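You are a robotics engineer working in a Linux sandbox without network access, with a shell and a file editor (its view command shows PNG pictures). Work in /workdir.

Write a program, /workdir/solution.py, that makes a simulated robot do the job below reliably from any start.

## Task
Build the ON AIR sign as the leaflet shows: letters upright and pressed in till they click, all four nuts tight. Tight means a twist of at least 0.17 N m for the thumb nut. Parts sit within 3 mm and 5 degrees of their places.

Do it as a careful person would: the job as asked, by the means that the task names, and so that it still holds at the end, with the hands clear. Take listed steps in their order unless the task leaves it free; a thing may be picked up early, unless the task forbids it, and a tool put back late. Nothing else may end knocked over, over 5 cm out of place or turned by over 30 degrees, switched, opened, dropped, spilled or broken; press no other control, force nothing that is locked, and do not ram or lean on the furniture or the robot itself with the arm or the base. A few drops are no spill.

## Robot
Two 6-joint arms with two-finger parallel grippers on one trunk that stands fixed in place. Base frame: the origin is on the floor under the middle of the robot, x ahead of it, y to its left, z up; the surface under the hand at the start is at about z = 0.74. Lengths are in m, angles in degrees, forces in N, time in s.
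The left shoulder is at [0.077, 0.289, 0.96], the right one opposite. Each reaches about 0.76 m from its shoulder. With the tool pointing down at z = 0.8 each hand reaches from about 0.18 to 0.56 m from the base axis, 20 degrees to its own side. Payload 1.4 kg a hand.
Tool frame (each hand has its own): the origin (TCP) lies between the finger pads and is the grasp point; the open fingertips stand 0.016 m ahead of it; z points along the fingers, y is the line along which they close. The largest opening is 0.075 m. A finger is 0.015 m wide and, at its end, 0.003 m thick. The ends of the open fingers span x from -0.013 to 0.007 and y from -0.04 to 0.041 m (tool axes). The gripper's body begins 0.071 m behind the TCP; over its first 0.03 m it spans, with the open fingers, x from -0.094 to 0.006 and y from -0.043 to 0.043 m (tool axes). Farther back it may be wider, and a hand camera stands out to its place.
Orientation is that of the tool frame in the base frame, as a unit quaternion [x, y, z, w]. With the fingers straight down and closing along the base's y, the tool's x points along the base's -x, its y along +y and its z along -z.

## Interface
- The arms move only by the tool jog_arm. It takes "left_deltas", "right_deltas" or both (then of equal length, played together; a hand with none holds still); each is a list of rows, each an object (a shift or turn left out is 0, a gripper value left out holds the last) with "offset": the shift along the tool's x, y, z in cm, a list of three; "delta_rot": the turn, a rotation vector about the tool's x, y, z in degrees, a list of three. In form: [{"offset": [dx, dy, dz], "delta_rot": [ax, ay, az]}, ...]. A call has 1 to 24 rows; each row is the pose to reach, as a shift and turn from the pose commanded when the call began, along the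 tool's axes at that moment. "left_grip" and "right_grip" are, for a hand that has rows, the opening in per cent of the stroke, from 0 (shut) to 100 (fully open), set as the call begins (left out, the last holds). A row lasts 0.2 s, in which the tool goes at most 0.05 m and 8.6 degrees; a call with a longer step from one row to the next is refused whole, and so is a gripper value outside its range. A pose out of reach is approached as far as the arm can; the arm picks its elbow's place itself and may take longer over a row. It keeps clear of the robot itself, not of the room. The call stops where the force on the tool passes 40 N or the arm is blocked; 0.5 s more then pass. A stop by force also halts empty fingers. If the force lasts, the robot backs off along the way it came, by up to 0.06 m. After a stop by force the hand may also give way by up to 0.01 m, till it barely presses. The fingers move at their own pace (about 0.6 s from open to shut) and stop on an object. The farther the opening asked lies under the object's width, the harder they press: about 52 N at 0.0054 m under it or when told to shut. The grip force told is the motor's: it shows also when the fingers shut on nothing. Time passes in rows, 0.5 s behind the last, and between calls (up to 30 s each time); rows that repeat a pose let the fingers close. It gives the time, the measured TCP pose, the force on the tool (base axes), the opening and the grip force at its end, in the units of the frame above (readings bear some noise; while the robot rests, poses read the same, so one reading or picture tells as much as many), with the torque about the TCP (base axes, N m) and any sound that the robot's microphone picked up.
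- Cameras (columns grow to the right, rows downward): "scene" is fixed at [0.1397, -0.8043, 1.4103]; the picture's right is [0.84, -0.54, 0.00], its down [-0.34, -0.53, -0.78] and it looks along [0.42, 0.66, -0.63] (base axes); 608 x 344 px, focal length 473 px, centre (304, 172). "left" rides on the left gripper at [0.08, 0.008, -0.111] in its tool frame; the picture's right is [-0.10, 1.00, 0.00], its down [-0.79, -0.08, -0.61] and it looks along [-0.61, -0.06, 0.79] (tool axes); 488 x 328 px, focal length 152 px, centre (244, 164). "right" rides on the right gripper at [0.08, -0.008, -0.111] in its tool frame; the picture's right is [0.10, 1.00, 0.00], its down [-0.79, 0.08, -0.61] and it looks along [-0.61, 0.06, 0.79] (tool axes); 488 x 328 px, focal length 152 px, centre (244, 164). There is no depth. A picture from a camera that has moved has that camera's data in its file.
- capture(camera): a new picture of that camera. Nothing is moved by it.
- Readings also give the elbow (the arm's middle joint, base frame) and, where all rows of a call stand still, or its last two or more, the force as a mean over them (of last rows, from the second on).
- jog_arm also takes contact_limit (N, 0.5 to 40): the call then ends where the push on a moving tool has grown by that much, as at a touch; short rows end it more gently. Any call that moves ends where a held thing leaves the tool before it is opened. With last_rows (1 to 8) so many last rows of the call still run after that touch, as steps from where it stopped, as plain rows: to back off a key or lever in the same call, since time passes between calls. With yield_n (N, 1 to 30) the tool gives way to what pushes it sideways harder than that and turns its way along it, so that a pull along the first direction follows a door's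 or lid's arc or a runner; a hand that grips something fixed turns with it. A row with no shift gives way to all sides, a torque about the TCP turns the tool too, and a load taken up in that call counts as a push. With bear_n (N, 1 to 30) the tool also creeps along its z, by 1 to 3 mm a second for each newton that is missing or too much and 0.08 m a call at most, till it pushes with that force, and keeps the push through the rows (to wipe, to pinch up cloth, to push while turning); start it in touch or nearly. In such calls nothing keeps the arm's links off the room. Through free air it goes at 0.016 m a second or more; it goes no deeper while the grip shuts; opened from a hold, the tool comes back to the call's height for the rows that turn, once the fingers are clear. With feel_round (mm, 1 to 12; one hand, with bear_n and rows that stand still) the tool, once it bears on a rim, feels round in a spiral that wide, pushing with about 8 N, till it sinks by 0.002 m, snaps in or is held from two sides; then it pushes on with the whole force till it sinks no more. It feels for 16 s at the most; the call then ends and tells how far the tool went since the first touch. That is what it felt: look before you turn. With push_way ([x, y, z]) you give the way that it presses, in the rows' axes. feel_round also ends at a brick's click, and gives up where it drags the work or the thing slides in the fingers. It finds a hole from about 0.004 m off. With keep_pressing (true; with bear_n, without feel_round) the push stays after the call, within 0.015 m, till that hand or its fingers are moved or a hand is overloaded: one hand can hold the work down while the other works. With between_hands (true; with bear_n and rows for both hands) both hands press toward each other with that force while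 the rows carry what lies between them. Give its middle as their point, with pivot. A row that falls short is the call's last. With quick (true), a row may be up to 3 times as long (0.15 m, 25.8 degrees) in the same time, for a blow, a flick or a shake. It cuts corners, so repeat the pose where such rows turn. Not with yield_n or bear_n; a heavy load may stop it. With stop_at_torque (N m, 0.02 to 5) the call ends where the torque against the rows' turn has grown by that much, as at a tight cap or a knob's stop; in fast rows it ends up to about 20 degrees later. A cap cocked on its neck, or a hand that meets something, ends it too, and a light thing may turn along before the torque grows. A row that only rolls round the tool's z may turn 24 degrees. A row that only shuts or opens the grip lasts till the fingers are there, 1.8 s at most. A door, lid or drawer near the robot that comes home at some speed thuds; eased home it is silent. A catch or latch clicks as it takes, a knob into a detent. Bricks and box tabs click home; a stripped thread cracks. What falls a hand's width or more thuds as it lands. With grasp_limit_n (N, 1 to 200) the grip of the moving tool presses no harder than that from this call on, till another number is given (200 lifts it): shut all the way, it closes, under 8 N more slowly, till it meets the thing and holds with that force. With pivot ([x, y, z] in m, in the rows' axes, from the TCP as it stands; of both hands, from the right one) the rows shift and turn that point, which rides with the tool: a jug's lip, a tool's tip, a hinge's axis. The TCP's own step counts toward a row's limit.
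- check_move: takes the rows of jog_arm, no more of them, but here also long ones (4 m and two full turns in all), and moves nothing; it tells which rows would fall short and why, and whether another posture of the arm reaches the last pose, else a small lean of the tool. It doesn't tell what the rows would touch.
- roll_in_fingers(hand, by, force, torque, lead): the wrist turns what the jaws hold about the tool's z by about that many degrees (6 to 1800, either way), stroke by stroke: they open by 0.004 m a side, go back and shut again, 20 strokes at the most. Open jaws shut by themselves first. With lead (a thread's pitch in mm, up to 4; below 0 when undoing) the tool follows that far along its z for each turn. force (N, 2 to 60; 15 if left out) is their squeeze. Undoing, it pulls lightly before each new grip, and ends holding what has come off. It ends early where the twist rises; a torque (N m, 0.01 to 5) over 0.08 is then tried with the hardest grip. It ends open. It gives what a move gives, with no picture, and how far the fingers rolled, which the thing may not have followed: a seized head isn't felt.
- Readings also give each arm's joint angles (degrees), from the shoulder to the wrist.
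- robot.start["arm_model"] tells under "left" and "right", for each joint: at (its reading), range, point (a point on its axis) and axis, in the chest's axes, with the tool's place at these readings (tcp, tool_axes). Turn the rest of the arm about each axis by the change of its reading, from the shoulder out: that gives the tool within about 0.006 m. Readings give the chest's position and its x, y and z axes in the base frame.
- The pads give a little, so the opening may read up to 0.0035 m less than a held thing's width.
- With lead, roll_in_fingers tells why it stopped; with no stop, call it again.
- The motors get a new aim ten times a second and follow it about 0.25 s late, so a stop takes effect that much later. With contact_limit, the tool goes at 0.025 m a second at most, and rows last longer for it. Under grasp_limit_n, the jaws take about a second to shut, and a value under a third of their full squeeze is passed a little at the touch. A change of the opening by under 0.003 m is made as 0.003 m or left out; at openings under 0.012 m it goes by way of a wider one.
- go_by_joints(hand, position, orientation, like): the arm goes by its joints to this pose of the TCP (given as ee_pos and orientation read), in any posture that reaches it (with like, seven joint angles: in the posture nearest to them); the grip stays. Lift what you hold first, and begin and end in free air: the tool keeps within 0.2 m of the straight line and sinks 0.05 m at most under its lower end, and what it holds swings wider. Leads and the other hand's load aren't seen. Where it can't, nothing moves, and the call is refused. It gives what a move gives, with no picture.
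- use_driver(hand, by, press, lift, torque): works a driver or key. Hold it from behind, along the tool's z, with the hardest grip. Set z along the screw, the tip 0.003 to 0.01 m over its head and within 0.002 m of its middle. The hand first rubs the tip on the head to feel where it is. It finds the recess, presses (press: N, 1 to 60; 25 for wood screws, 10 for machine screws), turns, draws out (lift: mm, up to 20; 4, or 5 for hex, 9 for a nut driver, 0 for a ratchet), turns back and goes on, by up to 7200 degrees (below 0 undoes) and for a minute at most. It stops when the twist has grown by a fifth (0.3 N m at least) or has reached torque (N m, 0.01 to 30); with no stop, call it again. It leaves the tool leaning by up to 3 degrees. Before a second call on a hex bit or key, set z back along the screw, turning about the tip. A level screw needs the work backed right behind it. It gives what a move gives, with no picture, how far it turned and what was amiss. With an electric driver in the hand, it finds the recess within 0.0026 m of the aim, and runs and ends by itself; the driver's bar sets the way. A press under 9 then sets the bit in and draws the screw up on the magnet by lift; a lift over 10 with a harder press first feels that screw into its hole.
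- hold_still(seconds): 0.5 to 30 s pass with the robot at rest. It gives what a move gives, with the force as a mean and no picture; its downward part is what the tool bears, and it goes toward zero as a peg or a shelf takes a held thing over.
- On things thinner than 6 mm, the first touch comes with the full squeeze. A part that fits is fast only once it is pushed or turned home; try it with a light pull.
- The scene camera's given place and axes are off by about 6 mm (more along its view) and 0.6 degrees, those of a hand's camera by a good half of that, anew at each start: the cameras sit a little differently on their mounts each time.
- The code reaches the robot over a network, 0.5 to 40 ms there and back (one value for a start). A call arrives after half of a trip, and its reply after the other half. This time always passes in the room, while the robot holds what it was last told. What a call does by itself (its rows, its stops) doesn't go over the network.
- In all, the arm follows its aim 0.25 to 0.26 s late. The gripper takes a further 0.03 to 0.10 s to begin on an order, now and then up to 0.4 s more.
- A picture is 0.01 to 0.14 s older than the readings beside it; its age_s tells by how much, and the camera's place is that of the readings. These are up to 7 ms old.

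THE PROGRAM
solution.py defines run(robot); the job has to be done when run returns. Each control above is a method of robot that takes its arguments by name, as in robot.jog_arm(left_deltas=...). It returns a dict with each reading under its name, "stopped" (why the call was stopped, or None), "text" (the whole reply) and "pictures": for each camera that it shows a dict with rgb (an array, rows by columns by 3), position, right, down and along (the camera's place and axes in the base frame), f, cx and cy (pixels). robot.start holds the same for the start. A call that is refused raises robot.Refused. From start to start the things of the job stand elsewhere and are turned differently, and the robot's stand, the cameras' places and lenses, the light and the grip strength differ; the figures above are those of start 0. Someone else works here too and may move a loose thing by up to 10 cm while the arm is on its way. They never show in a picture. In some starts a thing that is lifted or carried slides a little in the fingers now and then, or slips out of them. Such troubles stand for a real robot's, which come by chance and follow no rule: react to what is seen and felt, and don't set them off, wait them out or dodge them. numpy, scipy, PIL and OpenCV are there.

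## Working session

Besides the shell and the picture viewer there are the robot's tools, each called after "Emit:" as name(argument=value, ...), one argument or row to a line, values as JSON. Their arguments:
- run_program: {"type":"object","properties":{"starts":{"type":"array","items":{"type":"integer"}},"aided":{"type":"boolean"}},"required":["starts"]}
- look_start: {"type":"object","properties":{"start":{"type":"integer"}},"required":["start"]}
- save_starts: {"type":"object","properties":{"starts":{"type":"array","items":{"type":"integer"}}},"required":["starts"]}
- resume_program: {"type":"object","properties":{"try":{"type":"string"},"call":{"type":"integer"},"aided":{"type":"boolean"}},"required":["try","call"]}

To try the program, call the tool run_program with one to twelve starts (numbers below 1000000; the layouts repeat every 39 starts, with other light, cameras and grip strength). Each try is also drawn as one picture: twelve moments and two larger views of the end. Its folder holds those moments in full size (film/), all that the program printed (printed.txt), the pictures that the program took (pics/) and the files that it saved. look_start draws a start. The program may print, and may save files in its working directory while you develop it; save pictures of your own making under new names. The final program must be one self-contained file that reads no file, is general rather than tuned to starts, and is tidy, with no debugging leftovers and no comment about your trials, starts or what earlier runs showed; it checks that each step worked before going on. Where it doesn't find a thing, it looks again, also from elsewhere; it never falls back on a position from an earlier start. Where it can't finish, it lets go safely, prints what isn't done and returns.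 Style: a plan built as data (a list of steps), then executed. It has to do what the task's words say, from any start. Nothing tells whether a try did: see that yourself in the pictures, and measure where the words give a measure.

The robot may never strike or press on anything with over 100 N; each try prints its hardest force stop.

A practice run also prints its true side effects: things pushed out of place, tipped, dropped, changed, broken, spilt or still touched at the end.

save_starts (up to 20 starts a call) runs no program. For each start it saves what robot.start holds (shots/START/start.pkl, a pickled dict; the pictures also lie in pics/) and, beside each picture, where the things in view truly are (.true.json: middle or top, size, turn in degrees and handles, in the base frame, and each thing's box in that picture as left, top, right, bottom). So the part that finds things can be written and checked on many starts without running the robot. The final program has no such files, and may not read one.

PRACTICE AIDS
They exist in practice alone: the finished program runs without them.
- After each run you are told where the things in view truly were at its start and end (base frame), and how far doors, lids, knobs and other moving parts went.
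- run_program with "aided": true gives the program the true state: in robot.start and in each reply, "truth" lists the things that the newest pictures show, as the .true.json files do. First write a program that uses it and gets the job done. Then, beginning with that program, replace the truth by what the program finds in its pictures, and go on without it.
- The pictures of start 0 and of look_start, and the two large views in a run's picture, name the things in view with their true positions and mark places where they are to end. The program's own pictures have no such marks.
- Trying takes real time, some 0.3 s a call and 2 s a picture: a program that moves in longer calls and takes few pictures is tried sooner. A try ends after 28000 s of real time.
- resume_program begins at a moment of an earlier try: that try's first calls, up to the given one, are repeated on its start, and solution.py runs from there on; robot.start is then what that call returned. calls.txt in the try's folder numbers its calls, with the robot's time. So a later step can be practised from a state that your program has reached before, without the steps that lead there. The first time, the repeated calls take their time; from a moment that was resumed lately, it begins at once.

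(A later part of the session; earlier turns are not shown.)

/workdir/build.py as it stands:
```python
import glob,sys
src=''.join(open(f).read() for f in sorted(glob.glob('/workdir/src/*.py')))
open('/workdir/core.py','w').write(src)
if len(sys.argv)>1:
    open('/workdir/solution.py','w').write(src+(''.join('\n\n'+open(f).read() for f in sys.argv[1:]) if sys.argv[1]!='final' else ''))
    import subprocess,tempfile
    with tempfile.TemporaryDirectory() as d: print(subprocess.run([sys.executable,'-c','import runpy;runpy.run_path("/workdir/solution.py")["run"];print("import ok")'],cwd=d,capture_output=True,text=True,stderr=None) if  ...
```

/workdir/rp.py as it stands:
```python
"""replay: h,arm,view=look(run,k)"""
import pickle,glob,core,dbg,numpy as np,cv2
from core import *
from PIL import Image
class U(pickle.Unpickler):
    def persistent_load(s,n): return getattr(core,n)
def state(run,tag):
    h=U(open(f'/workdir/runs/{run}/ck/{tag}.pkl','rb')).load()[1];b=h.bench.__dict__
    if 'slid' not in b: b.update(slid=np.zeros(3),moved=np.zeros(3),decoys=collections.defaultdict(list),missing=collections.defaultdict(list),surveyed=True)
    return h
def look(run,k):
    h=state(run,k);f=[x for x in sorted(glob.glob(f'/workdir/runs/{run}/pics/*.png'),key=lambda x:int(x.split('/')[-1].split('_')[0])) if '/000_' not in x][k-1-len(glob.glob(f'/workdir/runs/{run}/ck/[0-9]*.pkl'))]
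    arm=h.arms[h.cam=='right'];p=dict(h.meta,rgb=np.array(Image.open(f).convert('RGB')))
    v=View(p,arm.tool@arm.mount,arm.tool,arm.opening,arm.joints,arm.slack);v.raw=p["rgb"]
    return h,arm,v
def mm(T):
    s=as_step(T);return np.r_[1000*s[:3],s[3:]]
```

```bash
cd /workdir; cat src/g_cover.py src/h_steps.py src/i_nuts.py src/z_plan.py
```

```text
# ---------------------------------------------------------------------------------------------
# The cover: pinched by its top edge, leant on the far studs, let down on a finger, nudged home
# ---------------------------------------------------------------------------------------------

COVER_BITE = 0.025
COVER_OPENING = 0.036
COVER_EASED = 0.006
PANE_SHADE = 0.72
SLIDES, PULLS = np.unique(np.outer((-1, 1), (0, 0.04, 0.07, 0.15, 0.19, 0.225))), (0, -0.016, 0.016, -0.032, 0.032)
COVER_ON_STUDS = STUD_TOP + COVER_THICKNESS / 2
COVER_RIM = along(COVER[[1, 3, 7, 5, 1]], 0.02)[0]
HOLES = np.array([(x, y, -COVER_THICKNESS / 2) for x, y in STUDS])
LEANS, TILTS = np.array([0, 4, 8, 12, 16, 20, 25]), np.array([8, 12, 16, 20, 24, 28, 32])


def cover_holds():
    """Tool poses on the cover's top edge that keep the hand's body off it, and how much each strains the pinch."""
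    poses, costs = [], []
    for x, slant, flip in itertools.product(np.arange(-0.12, 0.121, 0.02), range(-80, 81, 10), (0, 180)):
        pose = turn(Z, slant) @ turn(X, -90) @ turn(Z, flip)
        pose = shift(x, COVER[0, 1] + COVER_BITE - carry(pose, FINGER_FACE)[:, 1].max()) @ pose
        balls = carry(pose, HAND_BALLS[:, :3])
        if (norm((np.abs(balls) - COVER[-1]).clip(0)) - HAND_BALLS[:, 3]).min() > 0.004 and pose[1, 3] > COVER[0, 1] - 0.002:
            poses.append(pose)
            costs.append((x / 0.04) ** 2 + abs(slant) / 40)
    return np.array(poses), np.array(costs)


def facing(pose):
    """A pose, or its twin, with the y axis pointing away from the robot."""
    return pose @ turn(Z, 180 * (pose[0, 1] < 0))


def tipped_cover(stand, lean):
    """The cover's pose (or poses) when its stand is tipped toward the robot."""
    return facing(stand) @ shift(y=STAND[0, 1]) @ turn(X, lean) @ shift(y=-STAND[0, 1]) @ COVER_IN_STAND


def leaning_cover(case, tilt):
    """The cover's pose (or poses) with its far holes over the far studs and its near edge raised."""
    far = STUDS[0][1]
    return facing(case) @ shift(0, far, STUD_TOP) @ turn(X, -tilt) @ shift(0, -far, COVER_THICKNESS / 2)


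def letting_down(case, hold, tilt, steeper, bite=COVER_BITE):
    """The tool's poses when, with open jaws, the lower finger has let the cover down flat, has sunk from
    under it, and has been drawn out while turning `steeper`."""
    flat, near = leaning_cover(case, 0), np.array([0, COVER[0, 1], COVER[0, 2]])
    edge = flat @ shift(*near) @ turn(X, -tilt)
    opened = shift(z=(STROKE - COVER_THICKNESS) / 2) @ shift(*-near) @ hold
    tip = shift(z=-0.008) @ edge @ shift(y=bite)
    out = shift(*(-(bite * np.cos(np.radians(tilt)) + 0.007) * flat[:3, 1])) @ tip @ turn(X, -steeper)
    return edge @ opened, shift(z=-0.008) @ edge @ opened, out @ shift(y=-bite) @ opened


def cover_costs(hands, arm, tools, opening):
    return hands.costs(arm, tools, opening, "cover", (0.001, 0.012, 2.2))


def laying_ways(hands, arm, holds):
    """For each hold, the cost of laying the cover with it, the tilt and how much steeper the hand leaves."""
    case, steepers = hands.bench.case, np.array([0, 12, 24, 36])
    lean = cover_costs(hands, arm, leaning_cover(case, TILTS)[:, None] @ holds, COVER_THICKNESS) + (TILTS[:, None] / 16) ** 3
    costs = np.full((len(TILTS), len(steepers), len(holds)), np.inf)
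    for index, tilt in enumerate(TILTS):
        useful = np.isfinite(lean[index])
        if useful.any():
            ways = np.array([letting_down(case, holds[useful], tilt, steeper) for steeper in steepers])
            sunk, out = (cover_costs(hands, arm, tools, STROKE) for tools in (ways[0, 1], ways[:, 2]))
            costs[index][:, useful] = lean[index, useful] + 0.5 * (sunk + out) + steepers[:, None] / 24
    tilt, steeper = np.unravel_index(costs.reshape(-1, len(holds)).argmin(axis=0), costs.shape[:2])
    return costs.min(axis=(0, 1)), TILTS[tilt], steepers[steeper]


def taking_way(hands):
    """The arm that takes the cover, its hold, how far it has to tip the stand to reach, and how it lays it."""
    (holds, hold_costs), ways = cover_holds(), []
    for arm in hands.arms:
        pinched = tipped_cover(hands.bench.stand, LEANS)[:, None] @ holds
        met = pinched.copy()
        met[..., :3, 3] = place_of(pinched[0])
        take = cover_costs(hands, arm, met, COVER_OPENING) + (LEANS[:, None] / 6) ** 1.5
        take += 0.5 * strain(arm.joints_for(shift(-0.006, 0, 0.025) @ met))
        useful = np.flatnonzero(np.isfinite(take.min(axis=0)))
        if len(useful):
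            costs, tilts, steepers = laying_ways(hands, arm, holds[useful])
            costs += take.min(axis=0)[useful] + hold_costs[useful]
            best = costs.argmin()
            ways.append((costs[best], arm, holds[useful[best]], LEANS[take[:, useful[best]].argmin()], (tilts[best], steepers[best])))
    cost, *way = min(ways, key=lambda way: way[0], default=[np.inf])
    if not np.isfinite(cost):
        raise Setback("the cover cannot be reached")
    return way


def see_cover(hands, arm, expected):
    """The pose of the cover, over the case or on it, in the case's frame. `expected` is in that frame too."""
    view, other = arm.picture(), hands.other(arm)
    hand = [carry(other.tool, shape) for shape in [on_finger(FINGER, sign, other.opening) for sign in (-1, 1)] + [GRIPPER_BODY]]
    fits = []
    for x, y in itertools.product((0, -0.012, 0.012, -0.024, 0.024), (0, -0.012, 0.012)):
        start = hands.bench.case @ expected @ shift(x, y)
        fits.append(fit_cover(view, PANE, start, spread(0.008, (5, 2, 3)), hand, (8, 5, 3, 2, 1.5), PANE_SHADE))
        if fits[0].share() > 0.85:
            break
    fit = max(fits, key=lambda fit: fit.agreed.sum())
    if fit.agreed.sum() < 35 or fit.share() < 0.6:
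        raise Setback("the cover is not seen where it should be")
    seen = inverse(view.tool) @ fit.pose
    case = hands.bench.see_case(arm, view, hand, fit.pose)
    return inverse(hands.bench.case if case is None else case) @ view.tool @ seen


def pinch_cover(hands, arm, hold, lean):
    """Shuts the fingers on the top edge of the standing cover."""
    bench = hands.bench
    pinched = tipped_cover(bench.stand, lean) @ hold
    met = frame(pinched[:3, :3], place_of(tipped_cover(bench.stand, 0) @ hold))
    above = arm.way_up(arm.joints_for(met), met[2, 3] + 0.04)
    hands.travel(arm, above[-1], COVER_OPENING)
    before = bench.stand
    if not bench.see_stand([hands.watch(carry(before @ COVER_IN_STAND, COVER_RIM), [hands.other(arm)]).picture()]):
        raise Setback("the cover is not where it was")
    if flat_gap(before, bench.stand) > 0.008:
        raise Setback("the cover has been moved")
    hands.rest(hands.other(arm))
    arm.follow(above[::-1])
    arm.follow(arm.line(pinched), opening=0, rest=3, grasp_limit_n=200)
    if not 0.001 < arm.opening < 0.008:
        raise Setback("the cover is not in the fingers")


def shifting_ways(hands):
    """The ways to pull the standing cover across with its stand and then slide it along, that touch nothing else.
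    Each is a cost, the arm, its hold, and how far the cover has then been slid and the stand moved in all."""
    bench, (holds, hold_costs) = hands.bench, cover_holds()
    things = [(bench.case, CASE), (bench.leaflet, LEAFLET)] + [(part.pose, shape_of(part.kind)) for part in bench.loose]
    things = spatial.KDTree(np.vstack([carry(pose, surface_points(corners, 0.005))[:, :2] for pose, corners in things]))
    blocks = carry(shift(*-bench.slid) @ bench.stand, np.vstack([surface_points(piece) for piece in STAND_PIECES]))
    edge, tools = carry(bench.stand @ COVER_IN_STAND, COVER_RIM), tipped_cover(bench.stand, 0) @ holds

    def costs_after(by):
        return np.array([cover_costs(hands, arm, shift(*by) @ tools, COVER_OPENING) +
                         0.5 * strain(arm.joints_for(shift(*by + (-0.006, 0, 0.025)) @ tools)) for arm in hands.arms])

    at_first = costs_after(np.zeros(3)) + hold_costs
    for slid, moved in itertools.product(np.outer(SLIDES, bench.stand[:3, X]), np.outer(PULLS, bench.stand[:3, Y])):
        pull, by = moved - bench.moved, moved - bench.moved + slid - bench.slid
        swept = [np.vstack([blocks, edge]) + way for way in np.linspace(0, pull, 4)] + [edge + way for way in np.linspace(pull, by, 12)]
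        gaps, costs = [things.query(points[:, :2])[0].min() for points in swept], at_first + costs_after(by)
        if norm(by) > 0.01 and min(gaps) >= min(gaps[0] - 0.001, 0.008) and np.isfinite(costs.min()):
            yield costs.min() / 4 + 30 * norm(by), *hands.cheapest(costs, holds, ""), slid, moved


def make_room(hands, trouble):
    """Shifts the standing cover if that lessens some trouble, given as a function. Tells whether it did."""
    bench, least, best = hands.bench, trouble() - 3, None
    before = bench.stand, bench.slid, bench.moved
    for cost, arm, hold, slid, moved in list(shifting_ways(hands)) if bench.cover_in_stand else ():
        bench.shift_cover(slid, moved)
        cost += trouble()
        bench.stand, bench.slid, bench.moved = before
        if cost < least:
            least, best = cost, (arm, hold, slid, moved)
    if best is None:
        return False
    arm, hold, slid, moved = best
    pinch_cover(hands, arm, hold, 0)
    start, pull, by = arm.tool, moved - bench.moved, moved - bench.moved + slid - bench.slid
    for way in (np.zeros(3), pull, by):
        arm.glide(shift(*way[:2], COVER_EASED) @ start, pace=0.15, rest=2)
    arm.glide(shift(*by) @ start)
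    bench.shift_cover(slid, moved)
    arm.grip(COVER_OPENING)
    arm.rise(0.04)
    hands.rest(arm)
    bench.see_stand([hands.watch(carry(bench.stand @ COVER_IN_STAND, COVER_RIM), hands.arms).picture()])
    return True


def take_cover(hands):
    """Draws the cover out of its stand."""
    arm, hold, lean, laying = taking_way(hands)
    pinch_cover(hands, arm, hold, lean)
    arm.load, hands.bench.cover_in_stand = Load("cover", inverse(hold), COVER_THICKNESS, laying=laying), False
    arm.rise(0.035)


def lay_cover(hands, arm):
    """Leans the held cover on the far studs, opens the jaws to let it down, and draws the lower finger out."""
    bench, watcher = hands.bench, hands.other(arm)

    def way():
        hold, (tilt, steeper) = inverse(arm.load.pose), arm.load.laying
        bite = max(COVER_BITE, carry(hold, FINGER_FACE)[:, 1].max() - COVER[0, 1])
        return leaning_cover(bench.case, tilt) @ hold, letting_down(bench.case, hold, tilt, steeper, bite)

    hands.travel(arm, arm.joints_for(shift(z=0.022) @ way()[0]))
    hands.watch(carry(arm.tool @ arm.load.pose, COVER_RIM), [watcher])
    for height, tolerance in ((0.012, 0.004), (0.005, 0.0015)):
        cover = see_cover(hands, watcher, inverse(bench.case) @ arm.tool @ arm.load.pose)
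        arm.load.pose = inverse(arm.tool) @ bench.case @ cover
        leaning, (flat, sunk, out) = way()
        Descent(arm, shift(z=height) @ leaning, carry(arm.load.pose, HOLES)).alight((tolerance, 0.003))
    hands.rest(watcher)
    arm.glide(shift(z=-0.002) @ leaning)
    for share, pose in zip((1 / 3, 2 / 3, 1), between(leaning, flat, 3)):
        arm.glide(pose, opening=COVER_THICKNESS + share * (STROKE - COVER_THICKNESS))
    arm.load, bench.cover = None, shift(z=COVER_ON_STUDS)
    arm.glide(sunk)
    arm.glide(out)
    arm.rise(0.05)


def hole_errors(cover):
    """For a cover's pose in the case's frame, the way from each hole to its seat on a stud."""
    return HOLES * (1, 1, 0) + (0, 0, COVER_SEAT) - carry(cover, HOLES)


def nudge_cover(hands, holes, way, beyond):
    """Pushes the cover's edge with the side of the fingertips, one way along an axis of the case, until
    some of its holes have dropped or gone a little beyond their studs."""
    bench, depth = hands.bench, 0.008
    edge = carry(bench.case @ bench.cover, np.where(way, -way * COVER[-1], HOLES[holes].mean(axis=0) * (0.9, 0.9, -1)))
    ahead = bench.case[:3, :3] @ way
    tips = carry(PRESSES, np.vstack([on_finger(FINGER_BALLS[:, :3], sign, 0) for sign in (-1, 1)]))
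    tools = PRESSES.copy()
    tools[:, :3, 3] += edge - (0, 0, depth) - np.outer(np.where(tips[..., 2] < depth + 0.002, tips @ ahead, -1).max(axis=1) + 0.009, ahead)
    costs = [hands.press_costs(arm, tools) + PRESS_TILTS / 15 for arm in hands.arms]
    arm, tool = hands.cheapest(costs, tools, "the cover's edge cannot be reached")
    hands.travel(arm, hands.hover(arm, tool, 0.03), 0.0)
    watcher = hands.watch(carry(bench.case @ bench.cover, COVER_RIM), [hands.other(arm)])
    arm.glide(tool)
    arm.glide(shift(*(0.004 * ahead)) @ tool)
    per_metre = (arm.joints_for(shift(*(0.01 * ahead)) @ tool) - arm.joints_for(tool)) / 0.01
    for _ in range(16):
        bench.cover = see_cover(hands, watcher, bench.cover)
        errors = hole_errors(bench.cover)[holes].mean(axis=0)
        left = errors @ way + beyond
        if left < 0.0004 or errors[2] > -0.005 or place_of(arm.tool - tool) @ ahead > 0.035:
            break
        arm.send([arm.joints + arm.lead + per_metre * np.clip(0.6 * left, 0.001, 0.005)])
    arm.glide(shift(*(-0.004 * ahead)) @ arm.tool)
    arm.follow(arm.way_up(arm.joints, tool[2, 3] + 0.03))
    bench.cover = see_cover(hands, watcher, bench.cover)
    hands.rest(watcher)


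def seat_cover(hands):
    """Nudges the cover wherever it still lies on a stud, until its holes have dropped over all four."""
    bench = hands.bench
    for arm in hands.arms:
        hands.rest(arm)
    bench.cover = see_cover(hands, hands.watch(carry(bench.case @ bench.cover, COVER_RIM), hands.arms), bench.cover)
    for _ in range(14):
        errors = hole_errors(bench.cover)
        if errors[:, 2].min() > -0.004 and norm(errors[:, :2]).max() < 0.012:
            return
        raised = errors[:, 2] < errors[:, 2].min() + 0.006
        ends = [raised & (side * HOLES[:, 0] > 0) for side in (-1, 1)]
        choices = [(raised, X)] + [(end, Y) for end in ends if end.any()]
        holes, axis = max(choices, key=lambda choice: abs(errors[choice[0], choice[1]].mean()))
        error = errors[holes, axis].mean()
        nudge_cover(hands, holes, np.sign(error) * np.eye(3)[axis], 0.001 * (abs(error) < 0.001))
    raise Setback("the cover does not drop over the studs")


def fit_cover_on_studs(hands):
    """Brings the cover from wherever it is to its seat on the sleeves."""
    if hands.bench.cover_in_stand:
        take_cover(hands)
    for arm in hands.arms:
        if arm.load:
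            lay_cover(hands, arm)
    seat_cover(hands)


# ---------------------------------------------------------------------------------------------
# The steps of the leaflet
# ---------------------------------------------------------------------------------------------

def press_letter(hands, seat):
    """Presses the shut fingertips on the middle of a tile, harder and harder, until it clicks."""
    top = shift(z=TUBE_HEIGHT + TUBE_WIDTH / 2) @ seat
    point = place_of(hands.bench.case @ top)
    costs = [hands.press_costs(arm, shift(*point) @ PRESSES) + PRESS_TILTS / 8 + 20 * norm(point - foot_of(arm.side)) for arm in hands.arms]
    arm, press = hands.cheapest(costs, PRESSES, "the tile cannot be reached")
    hands.travel(arm, hands.hover(arm, shift(*point) @ press, 0.02), 0.0)
    point = place_of(hands.look(arm)[1] @ top)
    Descent(arm, shift(*point) @ press).touch(0.0025)
    start, per_newton = arm.joints, arm.give_under(np.array([0, 0, -1]), point)
    steady = min(28, MOST_GIVE / np.abs(per_newton[1]))
    for force in (*np.linspace(12, steady, 5), steady + 10):
        if hands.clicked or not arm.send([start + force * per_newton], rest=2):
            break
    arm.send([start])
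    arm.rise(0.03)


def fit_letter(hands, letter):
    """Sets a tile into its pocket and presses it until it clicks."""
    bench, seat = hands.bench, shift(POCKETS[letter], 0, POCKET_FLOOR)
    if not hands.clicked and not bench.unpressed:
        arm, twin = hands.fetch(letter, seat)
        hands.lower(arm, twin, CASE_TOP - POCKET_FLOOR)
        hands.release(arm)
    bench.loose, bench.unpressed = [part for part in bench.loose if part.kind != letter], True
    if not hands.clicked:
        press_letter(hands, seat)
    bench.unpressed = False
    if not hands.clicked:
        raise Setback(f"the {letter} has not clicked")
    bench.fitted.append(Part(letter, seat))
    for arm in hands.arms:
        arm.heard_click = False


def fit_sleeve(hands, stud):
    """Slides a sleeve down a stud, unless one is there already."""
    if hands.bench.fitted_at("sleeve", shift(*STUDS[stud])):
        return
    arm, seat = hands.fetch("sleeve", shift(*STUDS[stud], CASE_TOP))
    hands.lower(arm, seat, STUD_TOP - CASE_TOP)
    arm.glide(shift(z=TABLE + CASE_TOP + 0.002 - (arm.tool @ arm.load.pose)[2, 3]) @ arm.tool)
    hands.release(arm)
    if not ring_on_stud("sleeve", stud, *hands.look(arm)):
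        watcher = hands.watch(carry(hands.bench.case @ seat, shape_of("sleeve")), [arm])
        if ring_on_stud("sleeve", stud, *hands.look(watcher)) is False:
            raise Setback("the sleeve is not on its stud")
    hands.bench.fitted.append(Part("sleeve", seat))


# ---------------------------------------------------------------------------------------------
# The thumb nuts: set on a stud's plain tip, run down stroke by stroke, then twisted tight
# ---------------------------------------------------------------------------------------------

STROKE_STEP = 7.2
TURNING_OPENING = 2 * RINGS["nut"].radius + 0.012
FREE_TURN = 360 * (THREAD_START - NUT_SEAT) / THREAD_PITCH
RUNNING_GRIP = 20
SNUG, TIGHT = 0.12, 0.28


def turning_way(hands, nut):
    """The arm that can best turn a nut on its stud, and its tool's poses along one stroke in the case's frame."""
    yaws, ways = np.arange(180, -180, -STROKE_STEP), []
    for arm, hold in itertools.product(hands.arms, holds_of("nut")):
        tools = nut.pose @ shift(z=-hold.lift) @ turn(Z, yaws) @ hold.pose
        costs = hands.costs(arm, hands.bench.case @ tools, TURNING_OPENING, nut, (0.002, 0.005, 1))
        for steps in range(4, 21, 2):
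            spans = (np.arange(len(yaws))[:, None] + np.arange(steps + 1)) % len(yaws)
            worst = costs[spans].max(axis=1)
            ways.append((worst.min() + len(yaws) / steps + abs(hold.pitch) / 5, arm, tools[spans[worst.argmin()]]))
    cost, *way = min(ways, key=lambda way: way[0])
    if not np.isfinite(cost):
        raise Setback("the nut cannot be turned where it is")
    return way


def turn_stroke(arm, tools, twists, by_feel):
    """Turns the gripped nut along a stroke, by feel in short steps if it may seat, and notes the twists
    on it. Returns the number of steps that were made."""
    path, made = arm.joints_for(shift(z=-0.0007) @ tools[1:]), 0
    while made < len(path) and (not made or twists[-1] < TIGHT):
        ahead = path[made:made + (len(path) if not by_feel else 2 if max(twists) < SNUG else 1)]
        if not arm.follow(ahead, trust=0.0, rest=1 + by_feel):
            raise Setback("the fingers were stopped while turning the nut")
        made += len(ahead)
        twists.append(arm.twist)
    return made


def tighten_nut(hands, nut, free_turn):
    """Turns a nut, after `free_turn` degrees by feel, until it has twice borne the twist that makes it tight."""
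    arm, stroke = turning_way(hands, nut)
    hands.travel(arm, hands.hover(arm, hands.bench.case @ stroke[0], 0.025), TURNING_OPENING)
    tools, turned, twists, firm = hands.look(arm)[1] @ stroke, 0.0, [0.0], 0
    arm.glide(tools[0])
    while turned < 1.5 * FREE_TURN:
        if (arm.miss(tools[0]) > 0.003).any() and not Descent(arm, tools[0]).alight((0.002, 0.002)):
            raise Setback("the fingers do not come round the nut")
        by_feel = turned + STROKE_STEP * len(tools) > free_turn or max(twists) > SNUG
        arm.grip(0, 200 if by_feel else RUNNING_GRIP)
        if abs(arm.opening - 2 * RINGS["nut"].radius) > 0.005:
            hands.bench.fitted.remove(nut)
            raise Setback("there is no nut between the fingers")
        made = turn_stroke(arm, tools, twists, by_feel)
        turned += STROKE_STEP * made
        firm = firm + 1 if twists[-1] >= TIGHT else 0
        arm.grip(TURNING_OPENING)
        if firm == 2:
            return arm.rise(0.03)
        arm.lead = arm.lead.clip(-LAG, LAG)
        arm.follow(arm.joints_for(tools[made - 1::-1]))
    raise Setback("the nut does not get tight")


def fit_nut(hands, stud):
    """Sets a nut on a stud, unless one is there already, and tightens it."""
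    seat = shift(*STUDS[stud], THREAD_START)
    nut, free_turn = hands.bench.fitted_at("nut", seat), 0.0
    if nut is None:
        arm, seat = hands.fetch("nut", seat)
        past_thread_start = THREAD_START - STUD_TOP - 0.0035
        if hands.lower(arm, seat, STUD_TOP - THREAD_START).sink((-0.008, -0.011), past_thread_start) < past_thread_start:
            arm.load.pose = arm.load.felt = arm.load.pose @ shift(z=RINGS["nut"].height) @ turn(Y, 180)
            raise Setback("the nut slides over the thread: it is upside down")
        hands.release(arm)
        nut, free_turn = Part("nut", seat), 0.95 * FREE_TURN
        hands.bench.fitted.append(nut)
    tighten_nut(hands, nut, free_turn)


# ---------------------------------------------------------------------------------------------
# The plan, in the order of the leaflet
# ---------------------------------------------------------------------------------------------

@dataclass(frozen=True)
class Step:
    title: str
    action: object
    arguments: tuple = ()


PLAN = ([Step("find the case and the parts", Hands.survey)] +
        [Step(f"press in the letter {letter}", fit_letter, (letter,)) for letter in POCKETS] +
        [Step(f"put a sleeve on stud {stud + 1}", fit_sleeve, (stud,)) for stud in range(len(STUDS))] +
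        [Step("lay the cover over the studs", fit_cover_on_studs)] +
        [Step(f"tighten a nut on stud {stud + 1}", fit_nut, (stud,)) for stud in range(len(STUDS))])
TRIES = 12


def carry_out(hands, step):
    """Tries a step, and after each setback frees the hands and looks round again. Tells whether it was done."""
    for attempt in range(TRIES):
        try:
            if attempt:
                hands.recover()
            step.action(hands, *step.arguments)
            return True
        except (Setback, hands.robot.Refused, ValueError) as setback:
            print(f"Setback ({step.title}): {setback}")
    return False


def run(robot):
    hands, left = Hands(robot), list(PLAN)
    while left and carry_out(hands, left[0]):
        left.pop(0)
    try:
        hands.finish()
    except (Setback, robot.Refused, ValueError) as setback:
        print(f"The hands are not back at rest: {setback}")
    print("Not done: " + "; ".join(step.title for step in left) if left else "The sign is built.")
```

```bash
cd /workdir; cat src/d_bench.py; cat u6.py; cat x2.py; cat xr.py
```

```text
# ---------------------------------------------------------------------------------------------
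# What is known of the table, kept up to date from the pictures
# ---------------------------------------------------------------------------------------------

def shape_of(kind):
    """The corners of a box round a part."""
    if kind in RINGS:
        ring = RINGS[kind]
        return box_corners((-ring.radius, -ring.radius, 0), (ring.radius, ring.radius, ring.height))
    return COVER if kind == "cover" else TILE * (1, 1, 1.35)


def radius_of(kind):
    return RINGS[kind].radius if kind in RINGS else norm(TILE[-1, :2])


BACKDROP = box_corners((0, -1, 0), (0.3, 1, 0.5))


@dataclass(eq=False)
class Part:
    """A part, the sharpness of the view that told its pose, how often it was seen, whether it may not stand
    upright on the table, and whether its way up is unknown. A fitted part's pose is in the case's frame."""
    kind: str
    pose: np.ndarray
    sharpness: float = 0.0
    sightings: int = 1
    astray: bool = False
    doubtful: bool = False

    @property
    def middle(self):
        return carry(self.pose, shape_of(self.kind).mean(axis=0))


class Bench:
    """`stand` is the pose on the table under the standing cover's middle, `slid` how far the cover has been slid
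    along its stand and `moved` how far the stand has been. `missing` tells where rings were lost, and
    `decoys` what has looked like a ring but was none."""

    def __init__(self, arms):
        self.calibration = Calibration(arms)
        self.case = None
        self.stand = None
        self.slid, self.moved = np.zeros(3), np.zeros(3)
        self.leaflet = None
        self.cover_in_stand = True
        self.cover = None
        self.loose = []
        self.fitted = []
        self.missing = collections.defaultdict(list)
        self.decoys = collections.defaultdict(list)
        self.surveyed = False
        self.unpressed = False
        self.bare = None
        self.depth = 0.0

    @property
    def letters(self):
        return [part.kind for part in self.fitted if part.kind in POCKETS]

    def fitted_at(self, kind, seat):
        return next((part for part in self.fitted if part.kind == kind and flat_gap(part.pose, seat) < 0.01), None)

    def fixtures(self, but=None):
        """Case, studs, fitted parts and stand, each as a pose and the corners of a box."""
        things = [(self.case, CASE)] + [(self.case @ shift(*xy), STUD) for xy in STUDS]
        things += [(self.case @ part.pose, shape_of(part.kind)) for part in self.fitted if part is not but]
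        if self.cover is not None and but != "cover":
            things.append((self.case @ self.cover, COVER))
        return things + [(shift(*-self.slid) @ self.stand, piece) for piece in STAND_PIECES if self.stand is not None]

    def shift_cover(self, slid, moved):
        self.stand, self.slid, self.moved = shift(*slid - self.slid + moved - self.moved) @ self.stand, slid, moved

    def veils(self):
        """The corners of the cover while it is in its stand."""
        return [carry(self.stand @ COVER_IN_STAND, COVER)] if self.cover_in_stand and self.stand is not None else []

    def obstacles(self, but=None):
        if self.case is None:
            return []
        things = self.fixtures(but) + [(part.pose, shape_of(part.kind)) for part in self.loose if part is not but]
        if self.cover_in_stand and self.stand is not None and but != "cover":
            things.append((self.stand @ COVER_IN_STAND, COVER + 0.004 * np.sign(COVER)))
        things += [(self.leaflet, LEAFLET)] * (self.leaflet is not None)
        return things + [(shift(self.depth + 0.04, 0, TABLE) @ turn(Y, 30), BACKDROP)]

    def room_at(self, spots, but=None):
        """How far spots on the table (x and y) lie from the nearest thing."""
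        things = [carry(pose, surface_points(corners, 0.01))[:, :2] for pose, corners in self.obstacles(but)[:-1]]
        return np.minimum(spatial.KDTree(np.vstack(things)).query(spots)[0], self.depth + 0.05 - spots[..., 0])

    def level_at(self, spots):
        """The height of what a ring would come to rest on at spots (x and y)."""
        tops = [(shift(*-self.slid) @ self.stand, STAND_BAR), (self.case, CASE)]
        tops += [(self.case @ part.pose, TILE * (1, 1, 1.15)) for part in self.fitted if part.kind in POCKETS]
        level = np.full(spots.shape[:-1], TABLE)
        for pose, corners in tops + ([] if self.cover is None else [(self.case @ self.cover, COVER)]):
            level[(np.abs((spots - pose[:2, 3]) @ pose[:2, :2]) < corners[-1, :2]).all(axis=-1)] = pose[2, 3] + corners[-1, 2]
        return level

    def see_case(self, arm, view, hiding=(), cover=None):
        """Fits the case where a view shows enough of it, and returns its pose as that view has it."""
        cover = self.case @ self.cover if cover is None and self.cover is not None else cover
        covered = cover is not None
        others = list(hiding) + [carry(self.case @ part.pose, shape_of(part.kind)) for part in self.fitted if part.kind in RINGS]
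        others += [carry(cover, strip) for strip in BORDER if covered] + self.veils()
        doubt = self.calibration.doubt(arm, view) * 4 + spread((0.002, 0.002, 3e-4), (0.05, 0.05, 0.5))
        reaches = (12, 8, 5, 3, 2, 1.5) if doubt[:3, :3].trace() > 0.008 ** 2 else (5, 3, 2, 1.5)
        fit = fit_case(view, self.calibration.case, doubt, self.letters, others, reaches, covered)
        if fit.seen.sum() < 24 or view.sharpness(place_of(fit.pose)) < 0.15:
            return None
        if min(fit.share(), fit.share(slice(1, None)) if fit.seen[1:].sum() >= 12 else 1) < (0.5 if covered else 0.65):
            doubt = doubt + spread((0.006, 0.006, 0), (0, 0, 2))
            fit = max((fit_case(view, self.calibration.case @ shift(*by), doubt, self.letters, others, (12, 8, 5, 3, 2, 1.5), covered)
                       for by in np.vstack([np.zeros(3), circle(0.004, 0, 4), circle(0.012, 0, 4)])), key=lambda fit: fit.agreed.sum())
            if fit.share() < 0.8:
                fit = find_case(view, 0.1, self.letters) if fit.seen[1:].sum() > 24 else None
            if fit is None:
                return None
        stayed, slid = self.calibration.surprise(arm, view, fit)
        if stayed > 5.5:
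            slight = norm(carry(fit.pose, CASE) - carry(self.calibration.case, CASE)).max() < 0.015 and fit.share() > 0.85
            if slid > 7 or (fit.agreed[1:].sum() < 20 and not slight):
                return None
            self.calibration.loosen_case(*(0.006, 1.5) if slight else (0.05, 20, fit.pose))
        pose = self.calibration.update(arm, view, fit)
        self.case = self.calibration.case
        return pose

    def see_parts(self, view, forget=True):
        """Notes the loose parts in a view, and may forget those that it plainly does not show."""
        shapes = [carry(*thing) for thing in self.fixtures()] + [carry(self.leaflet @ shift(z=0.04), LEAFLET[:4])]
        clear = view.hiding(shapes)
        found = find_tiles(view, [letter for letter in POCKETS if letter not in self.letters], clear)
        tiles = found + [(part.kind, part.pose) for part in self.loose if part.kind in POCKETS and
                         part.kind not in dict(found)]
        clear_of_tiles = view.hiding(shapes + [carry(pose, TILE) for _, pose in tiles])
        wanted = [kind for kind in RINGS if sum(part.kind == kind for part in self.fitted) < len(STUDS)]
        unseen = list(self.loose)
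        for kind in wanted:
            found += find_rings(view, kind, clear_of_tiles, [part.pose for part in unseen if part.kind == kind and
                                                             part.sightings > 1 and not part.astray])
        for kind, pose in found:
            sharpness = view.sharpness(place_of(pose))
            twins = [part for part in unseen if part.kind == kind and flat_gap(part.pose, pose) < 0.016]
            if not twins:
                fallen = self.surveyed and kind in RINGS
                self.loose.append(Part(kind, pose, sharpness, astray=fallen, doubtful=fallen))
                continue
            part = min(twins, key=lambda twin: flat_gap(twin.pose, pose))
            unseen.remove(part)
            part.sightings += 1
            if (sharpness > 0.7 * part.sharpness or sharpness > 0.5) and not part.astray:
                part.pose, part.sharpness = pose, sharpness
        clear = view.hiding(shapes + self.veils())
        for part in [part for part in unseen if forget and not (part.astray and part.sightings > 1)]:
            plain = view.sees(view.project(carry(part.pose, shape_of(part.kind))), clear, 8).all()
            if plain and view.sharpness(place_of(part.pose)) > min(0.4, max(0.27, part.sharpness)):
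                part.sightings = min(part.sightings - 1, 1) if view.sharpness(place_of(part.pose)) < 0.6 else 0
        self.loose = [part for part in self.loose if part.sightings > 0]
        self.depth = max([self.depth] + [part.pose[0, 3] for part in self.loose if part.sightings > 1])

    def see_studs(self, looks):
        """Notes the rings on the studs that most of these views, each with its case, show."""
        kind, height = ("sleeve", CASE_TOP) if self.cover is None else ("nut", THREAD_START)
        for stud, place in enumerate(STUDS):
            votes = [ring_on_stud(kind, stud, *look) for look in looks]
            if votes.count(True) > 2 * votes.count(False) + 1 and not self.fitted_at(kind, shift(*place)):
                self.fitted.append(Part(kind, shift(*place, height)))

    def see_stray_tiles(self, views):
        """Notes the tiles that are missing from the table and that these views show elsewhere."""
        sure = [part.kind for part in self.loose if part.sightings > 1] + self.letters
        strays = {}
        for view in views:
            for kind, pose in find_tiles(view, [letter for letter in POCKETS if letter not in sure], view.gripper, True):
                strays.setdefault(kind, []).append(Part(kind, pose, view.sharpness(place_of(pose)), 2, astray=True, doubtful=True))
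        strays = [max(parts, key=lambda part: part.sharpness) for parts in strays.values()]
        strays = [part for part in strays if part.pose[2, 3] > TABLE + 0.008]
        self.loose = [part for part in self.loose if part.kind not in [stray.kind for stray in strays]] + strays

    def ring_spots(self, views, kind):
        """These views with masks of what is known, and the other places in them that look like a ring of a kind."""
        rings = [(part.kind, part.pose) for part in self.loose if not part.doubtful]
        rings += [(part.kind, self.case @ part.pose) for part in self.fitted if part.kind in RINGS]
        shapes = [carry(pose, shape_of(other)) for other, pose in rings] + [carry(self.case @ shift(*xy), STUD * (2, 2, 1)) for xy in STUDS]
        shapes += [carry(shift(*-self.slid) @ self.stand, piece) for piece in STAND_PIECES] + [carry(self.leaflet @ shift(z=0.04), LEAFLET[:4])]
        looks = [(view, view.hiding(shapes)) for view in views]
        right, left = self.bare[:, Y].min() - 0.02, self.bare[:, Y].max() + 0.02
        return looks, [(spot, score) for spot, score in stray_spots(looks, kind, self.level_at) if right < spot[Y] < left]

    def at_stud(self, point):
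        return norm(carry(inverse(self.case), point)[:2] - STUDS).min() < 0.011

    def see_stray_ring(self, views, kind):
        """If a ring of a kind is missing, notes what in these views is likeliest to be it."""
        def likelihood(spot, score):
            way = min((norm(spot[:2] - place) for place in self.missing[kind]), default=0)
            return score - min(3 * way, 0.5) - sum(weight for decoy, weight in self.decoys[kind] if norm((spot - decoy)[:2]) < 0.018)

        guesses = [(part.middle, 0.9) for part in self.loose if part.kind == kind and part.doubtful]
        self.loose = [part for part in self.loose if part.kind != kind or not part.doubtful]
        if sum(part.kind == kind for part in self.loose + self.fitted) >= len(STUDS):
            return
        (looks, spots), strays = self.ring_spots(views, kind), []
        for spot, score in sorted(guesses + spots, key=lambda pair: -likelihood(*pair))[:6]:
            plain = [view for view, hidden in looks if view.sees(view.project(spot), hidden, 3)]
            pose, unexplained = see_tumbled(sorted(plain, key=lambda view: -view.sharpness(spot))[:2], kind, spot, self.level_at)
            stray = Part(kind, pose, sightings=2, astray=True, doubtful=True)
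            strays += [(likelihood(spot, score) - unexplained, stray)] * (pose is not None and not self.at_stud(stray.middle))
        if strays:
            self.loose.append(max(strays, key=lambda pair: pair[0])[1])

    def fit_stand(self, views, pose):
        """Moves the stand from a pose until its cover fits these views. Returns how many marks agree, and the pose."""
        covariance, agreed = spread((0.012, 3e-4, 0.006), (0.2, 2, 0.1)), 0
        for view in views:
            hiding = [carry(self.case, CASE), carry(shift(*-self.slid) @ pose, STAND)]
            fit = fit_cover(view, COVER, pose @ COVER_IN_STAND, covariance + spread(3e-4, 0.05), hiding, (5, 3, 2, 1.5))
            if fit.agreed.sum() >= 15 and fit.share() > 0.4:
                pose = shift(*place_of(fit.pose)[:2], TABLE) @ turn(Z, yaw_of(fit.pose))
                covariance = inverse(inverse(covariance) + 0.1 * fit.information)
                agreed += fit.agreed.sum()
        return agreed, pose

    def see_stand(self, views):
        """Finds the cover in its stand where it was or, with several views, anywhere. Tells whether it did."""
        starts = [self.stand, find_stand(views) if len(views) > 1 else None]
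        agreed, pose = max((self.fit_stand(views, start) for start in starts if start is not None), key=lambda fit: fit[0], default=(0, None))
        if agreed >= 25:
            self.stand, self.depth = pose, max(self.depth, carry(pose, COVER)[:, 0].max())
        return agreed >= 25

    def see_table(self, views):
        """Maps where these views show bare table."""
        plans = [Plan(view, TABLE, 0.005) for view in views]
        bare = np.zeros(plans[0].seen.shape, bool)
        for plan in plans:
            rgb = plan.draw(plan.view.rgb)
            bare |= plan.seen & (rgb.min(axis=2) > 0.62) & (np.ptp(rgb, axis=2) < 0.1)
        room = ndimage.distance_transform_edt(np.pad(bare, 1))[1:-1, 1:-1] * plans[0].cell
        self.bare = plans[0].low + 4 * plans[0].cell * np.argwhere(room[::4, ::4] > 0.04)
from rp import *
import time
np.set_printoptions(precision=2,suppress=True,linewidth=200)
for run,tag,side in (('071_start91','s14',1),('071_start95','s14',0),('070_start78','s14',1),('063_start0','s14',1)):
    h=state(run,tag);h.mishaps=[];arm=h.arms[side]
    p=max((p for p in h.bench.loose if p.kind=='nut'),key=lambda p:p.pose[0,3])
    for k in range(4):
        t=time.time();pin=[h.grasp_costs(a,p.pose,'nut',holds_of('nut'),PICK_ROOM,p)[0].min() for a in h.arms]
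        print(run,1000*p.middle,'pinch',np.array(pin))
        if k and min(pin)<5: break
        w=h.drag_way(p)
        if len(w)==1: print('none');break
        R=w[2];print('   ',round(w[0],1),w[1].name,1000*w[3],'tilt',180-lean_of(R).round(),'lift',carry(R,FINGER_FACE)[:,2].min().round(4),'joints',w[1].joints_for(shift(*place_of(p.pose))@R),round(time.time()-t,1))
        p.pose=shift(*w[3])@p.pose
def run(robot):
    robot=Spy(robot);h=restore(robot,'/workdir/runs/071_start91/ck/s14.pkl');upgrade(h)
    try:
        h.fetch('nut',shift(*STUDS[3],THREAD_START));print('fetched',true(robot,'nut'))
    except Setback as e: print('setback',e,true(robot,'nut'))
_drag=Hands.drag
def _d(h,part,*a):
    _drag(h,part,*a);print('dragged to',1000*part.middle,[(t[0],t[2]) for t in true(h.robot,'nut') if t[0][0]>.62])
Hands.drag=_d
T0=time.time();_co=carry_out
def carry_out(hands,step):
    i=PLAN.index(step);say('=====STEP',i,step.title,'cpu %.0f'%time.process_time(),'real %.0f'%(time.time()-T0),'sim',max(a.reply['time_s'] for a in hands.arms));hands.step=i;save(hands,f's{i}')
    try: return _co(hands,step)
    except Exception: say(traceback.format_exc());raise
_sbi=Setback.__init__
def _sb(self,*a): _sbi(self,*a);say('SETBACK',*a,'<',' '.join(f.name for f in traceback.extract_stack()[-6:-1]))
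Setback.__init__=_sb
_rec=Hands.recover
def _recover(h): save(h,f'r{h.robot.n}');_rec(h);say('RECOVERED',[(p.kind,np.round(1000*place_of(p.pose)[:2]).astype(int).tolist(),p.sightings) for p in h.bench.loose])
Hands.recover=_recover
_ts=turn_stroke
def turn_stroke(arm,tools,twists,by_feel):
    n=len(twists);r=_ts(arm,tools,twists,by_feel);say('STROKE',len(tools),r,twists[n:],'miss',1000*arm.miss(tools[r]));return r
_run=run
_H=Hands.__init__
def _init(h,robot): _H(h,robot);robot.hands=h
Hands.__init__=_init
def run(robot): _run(Spy(robot))
def go_on(robot,path,step=None,fix=None,until=99,recover=False):
    robot=Spy(robot);h=restore(robot,'/workdir/runs/'+path+'.pkl')
    upgrade(h)
    if fix: fix(h)
    if recover: h.recover()
    for s in PLAN[h.step if step is None else step:until]:
        if not carry_out(h,s): print('FAILED',s.title);break
    h.withdraw()
def upgrade(h):
    b=h.bench.__dict__
    if 'slid' not in b: b.update(slid=np.zeros(3),moved=np.zeros(3),decoys=collections.defaultdict(list),missing=collections.defaultdict(list),surveyed=True)
    for a in h.arms: a.__dict__.setdefault('clamping',False)
_mr=make_room
def make_room(h,t):
    r=_mr(h,t);say('MAKE_ROOM',r,'slid',1000*h.bench.slid,'moved',1000*h.bench.moved,'stand',mm(h.bench.stand),*ctrue(h.robot));return r
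```

```bash
cd /workdir; ls runs | tail -8; cat runs/075*/printed.txt | tail -20; time python3 build.py && time python3 u6.py 2>&1 | tail -30
```

```text
071_start96
071_start97
071_start98
071_start99
072_start91
073_start91
074_start91
075_start91
dragged to [715.66  45.08 747.5 ] [([0.702, 0.03, 0.747], 0)]
dragged to [697.45 -35.54 747.5 ] [([0.684, -0.047, 0.747], 0)]
dragged to [696.62  -0.24 747.5 ] [([0.68, -0.038, 0.747], 0)]
setback no nut can be reached [([0.559, 0.055, 0.793], -162.0, 0, [0.786, 0.801]), ([0.554, -0.269, 0.793], -38.0, 0, [0.786, 0.801]), ([0.68, -0.038, 0.747], 38.0, 0, [0.74, 0.755])]
071_start91 [732.08 -45.57 747.5 ] pinch [inf inf]
    15.0 right [-27.18 101.42  -0.  ] tilt 50.0 lift 0.0093 joints [15.05 81.63 41.75  7.98 91.96 88.88] 1.0
071_start91 [704.9   55.85 747.5 ] pinch [1.56  inf]
071_start95 [720.6  107.88 747.5 ] pinch [inf inf]
    7.1 left [ 7.81 44.32 -0.  ] tilt 45.0 lift 0.0091 joints [ 23.88  78.51  43.73  11.47  99.99 -80.29] 1.4
071_start95 [728.42 152.19 747.5 ] pinch [1.22  inf]
070_start78 [ 748.28 -187.94  747.5 ] pinch [ inf 4.71]
    7.0 right [-19.02  40.78  -0.  ] tilt 60.0 lift 0.0096 joints [-1.21 84.34 43.9  -8.   65.73 77.23] 1.2
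070_start78 [ 729.26 -147.16  747.5 ] pinch [ inf 2.61]
063_start0 [ 746.52 -183.74  747.5 ] pinch [ inf 8.01]
    9.1 right [  3.92 -44.83  -0.  ] tilt 45.0 lift 0.0091 joints [ 17.43  81.78  37.07  14.05  98.07 -79.67] 1.5
063_start0 [ 750.44 -228.57  747.5 ] pinch [ inf 2.99]
real	0m0.052s
user	0m0.027s
sys	0m0.013s

real	0m5.913s
user	0m5.693s
sys	0m0.154s
```

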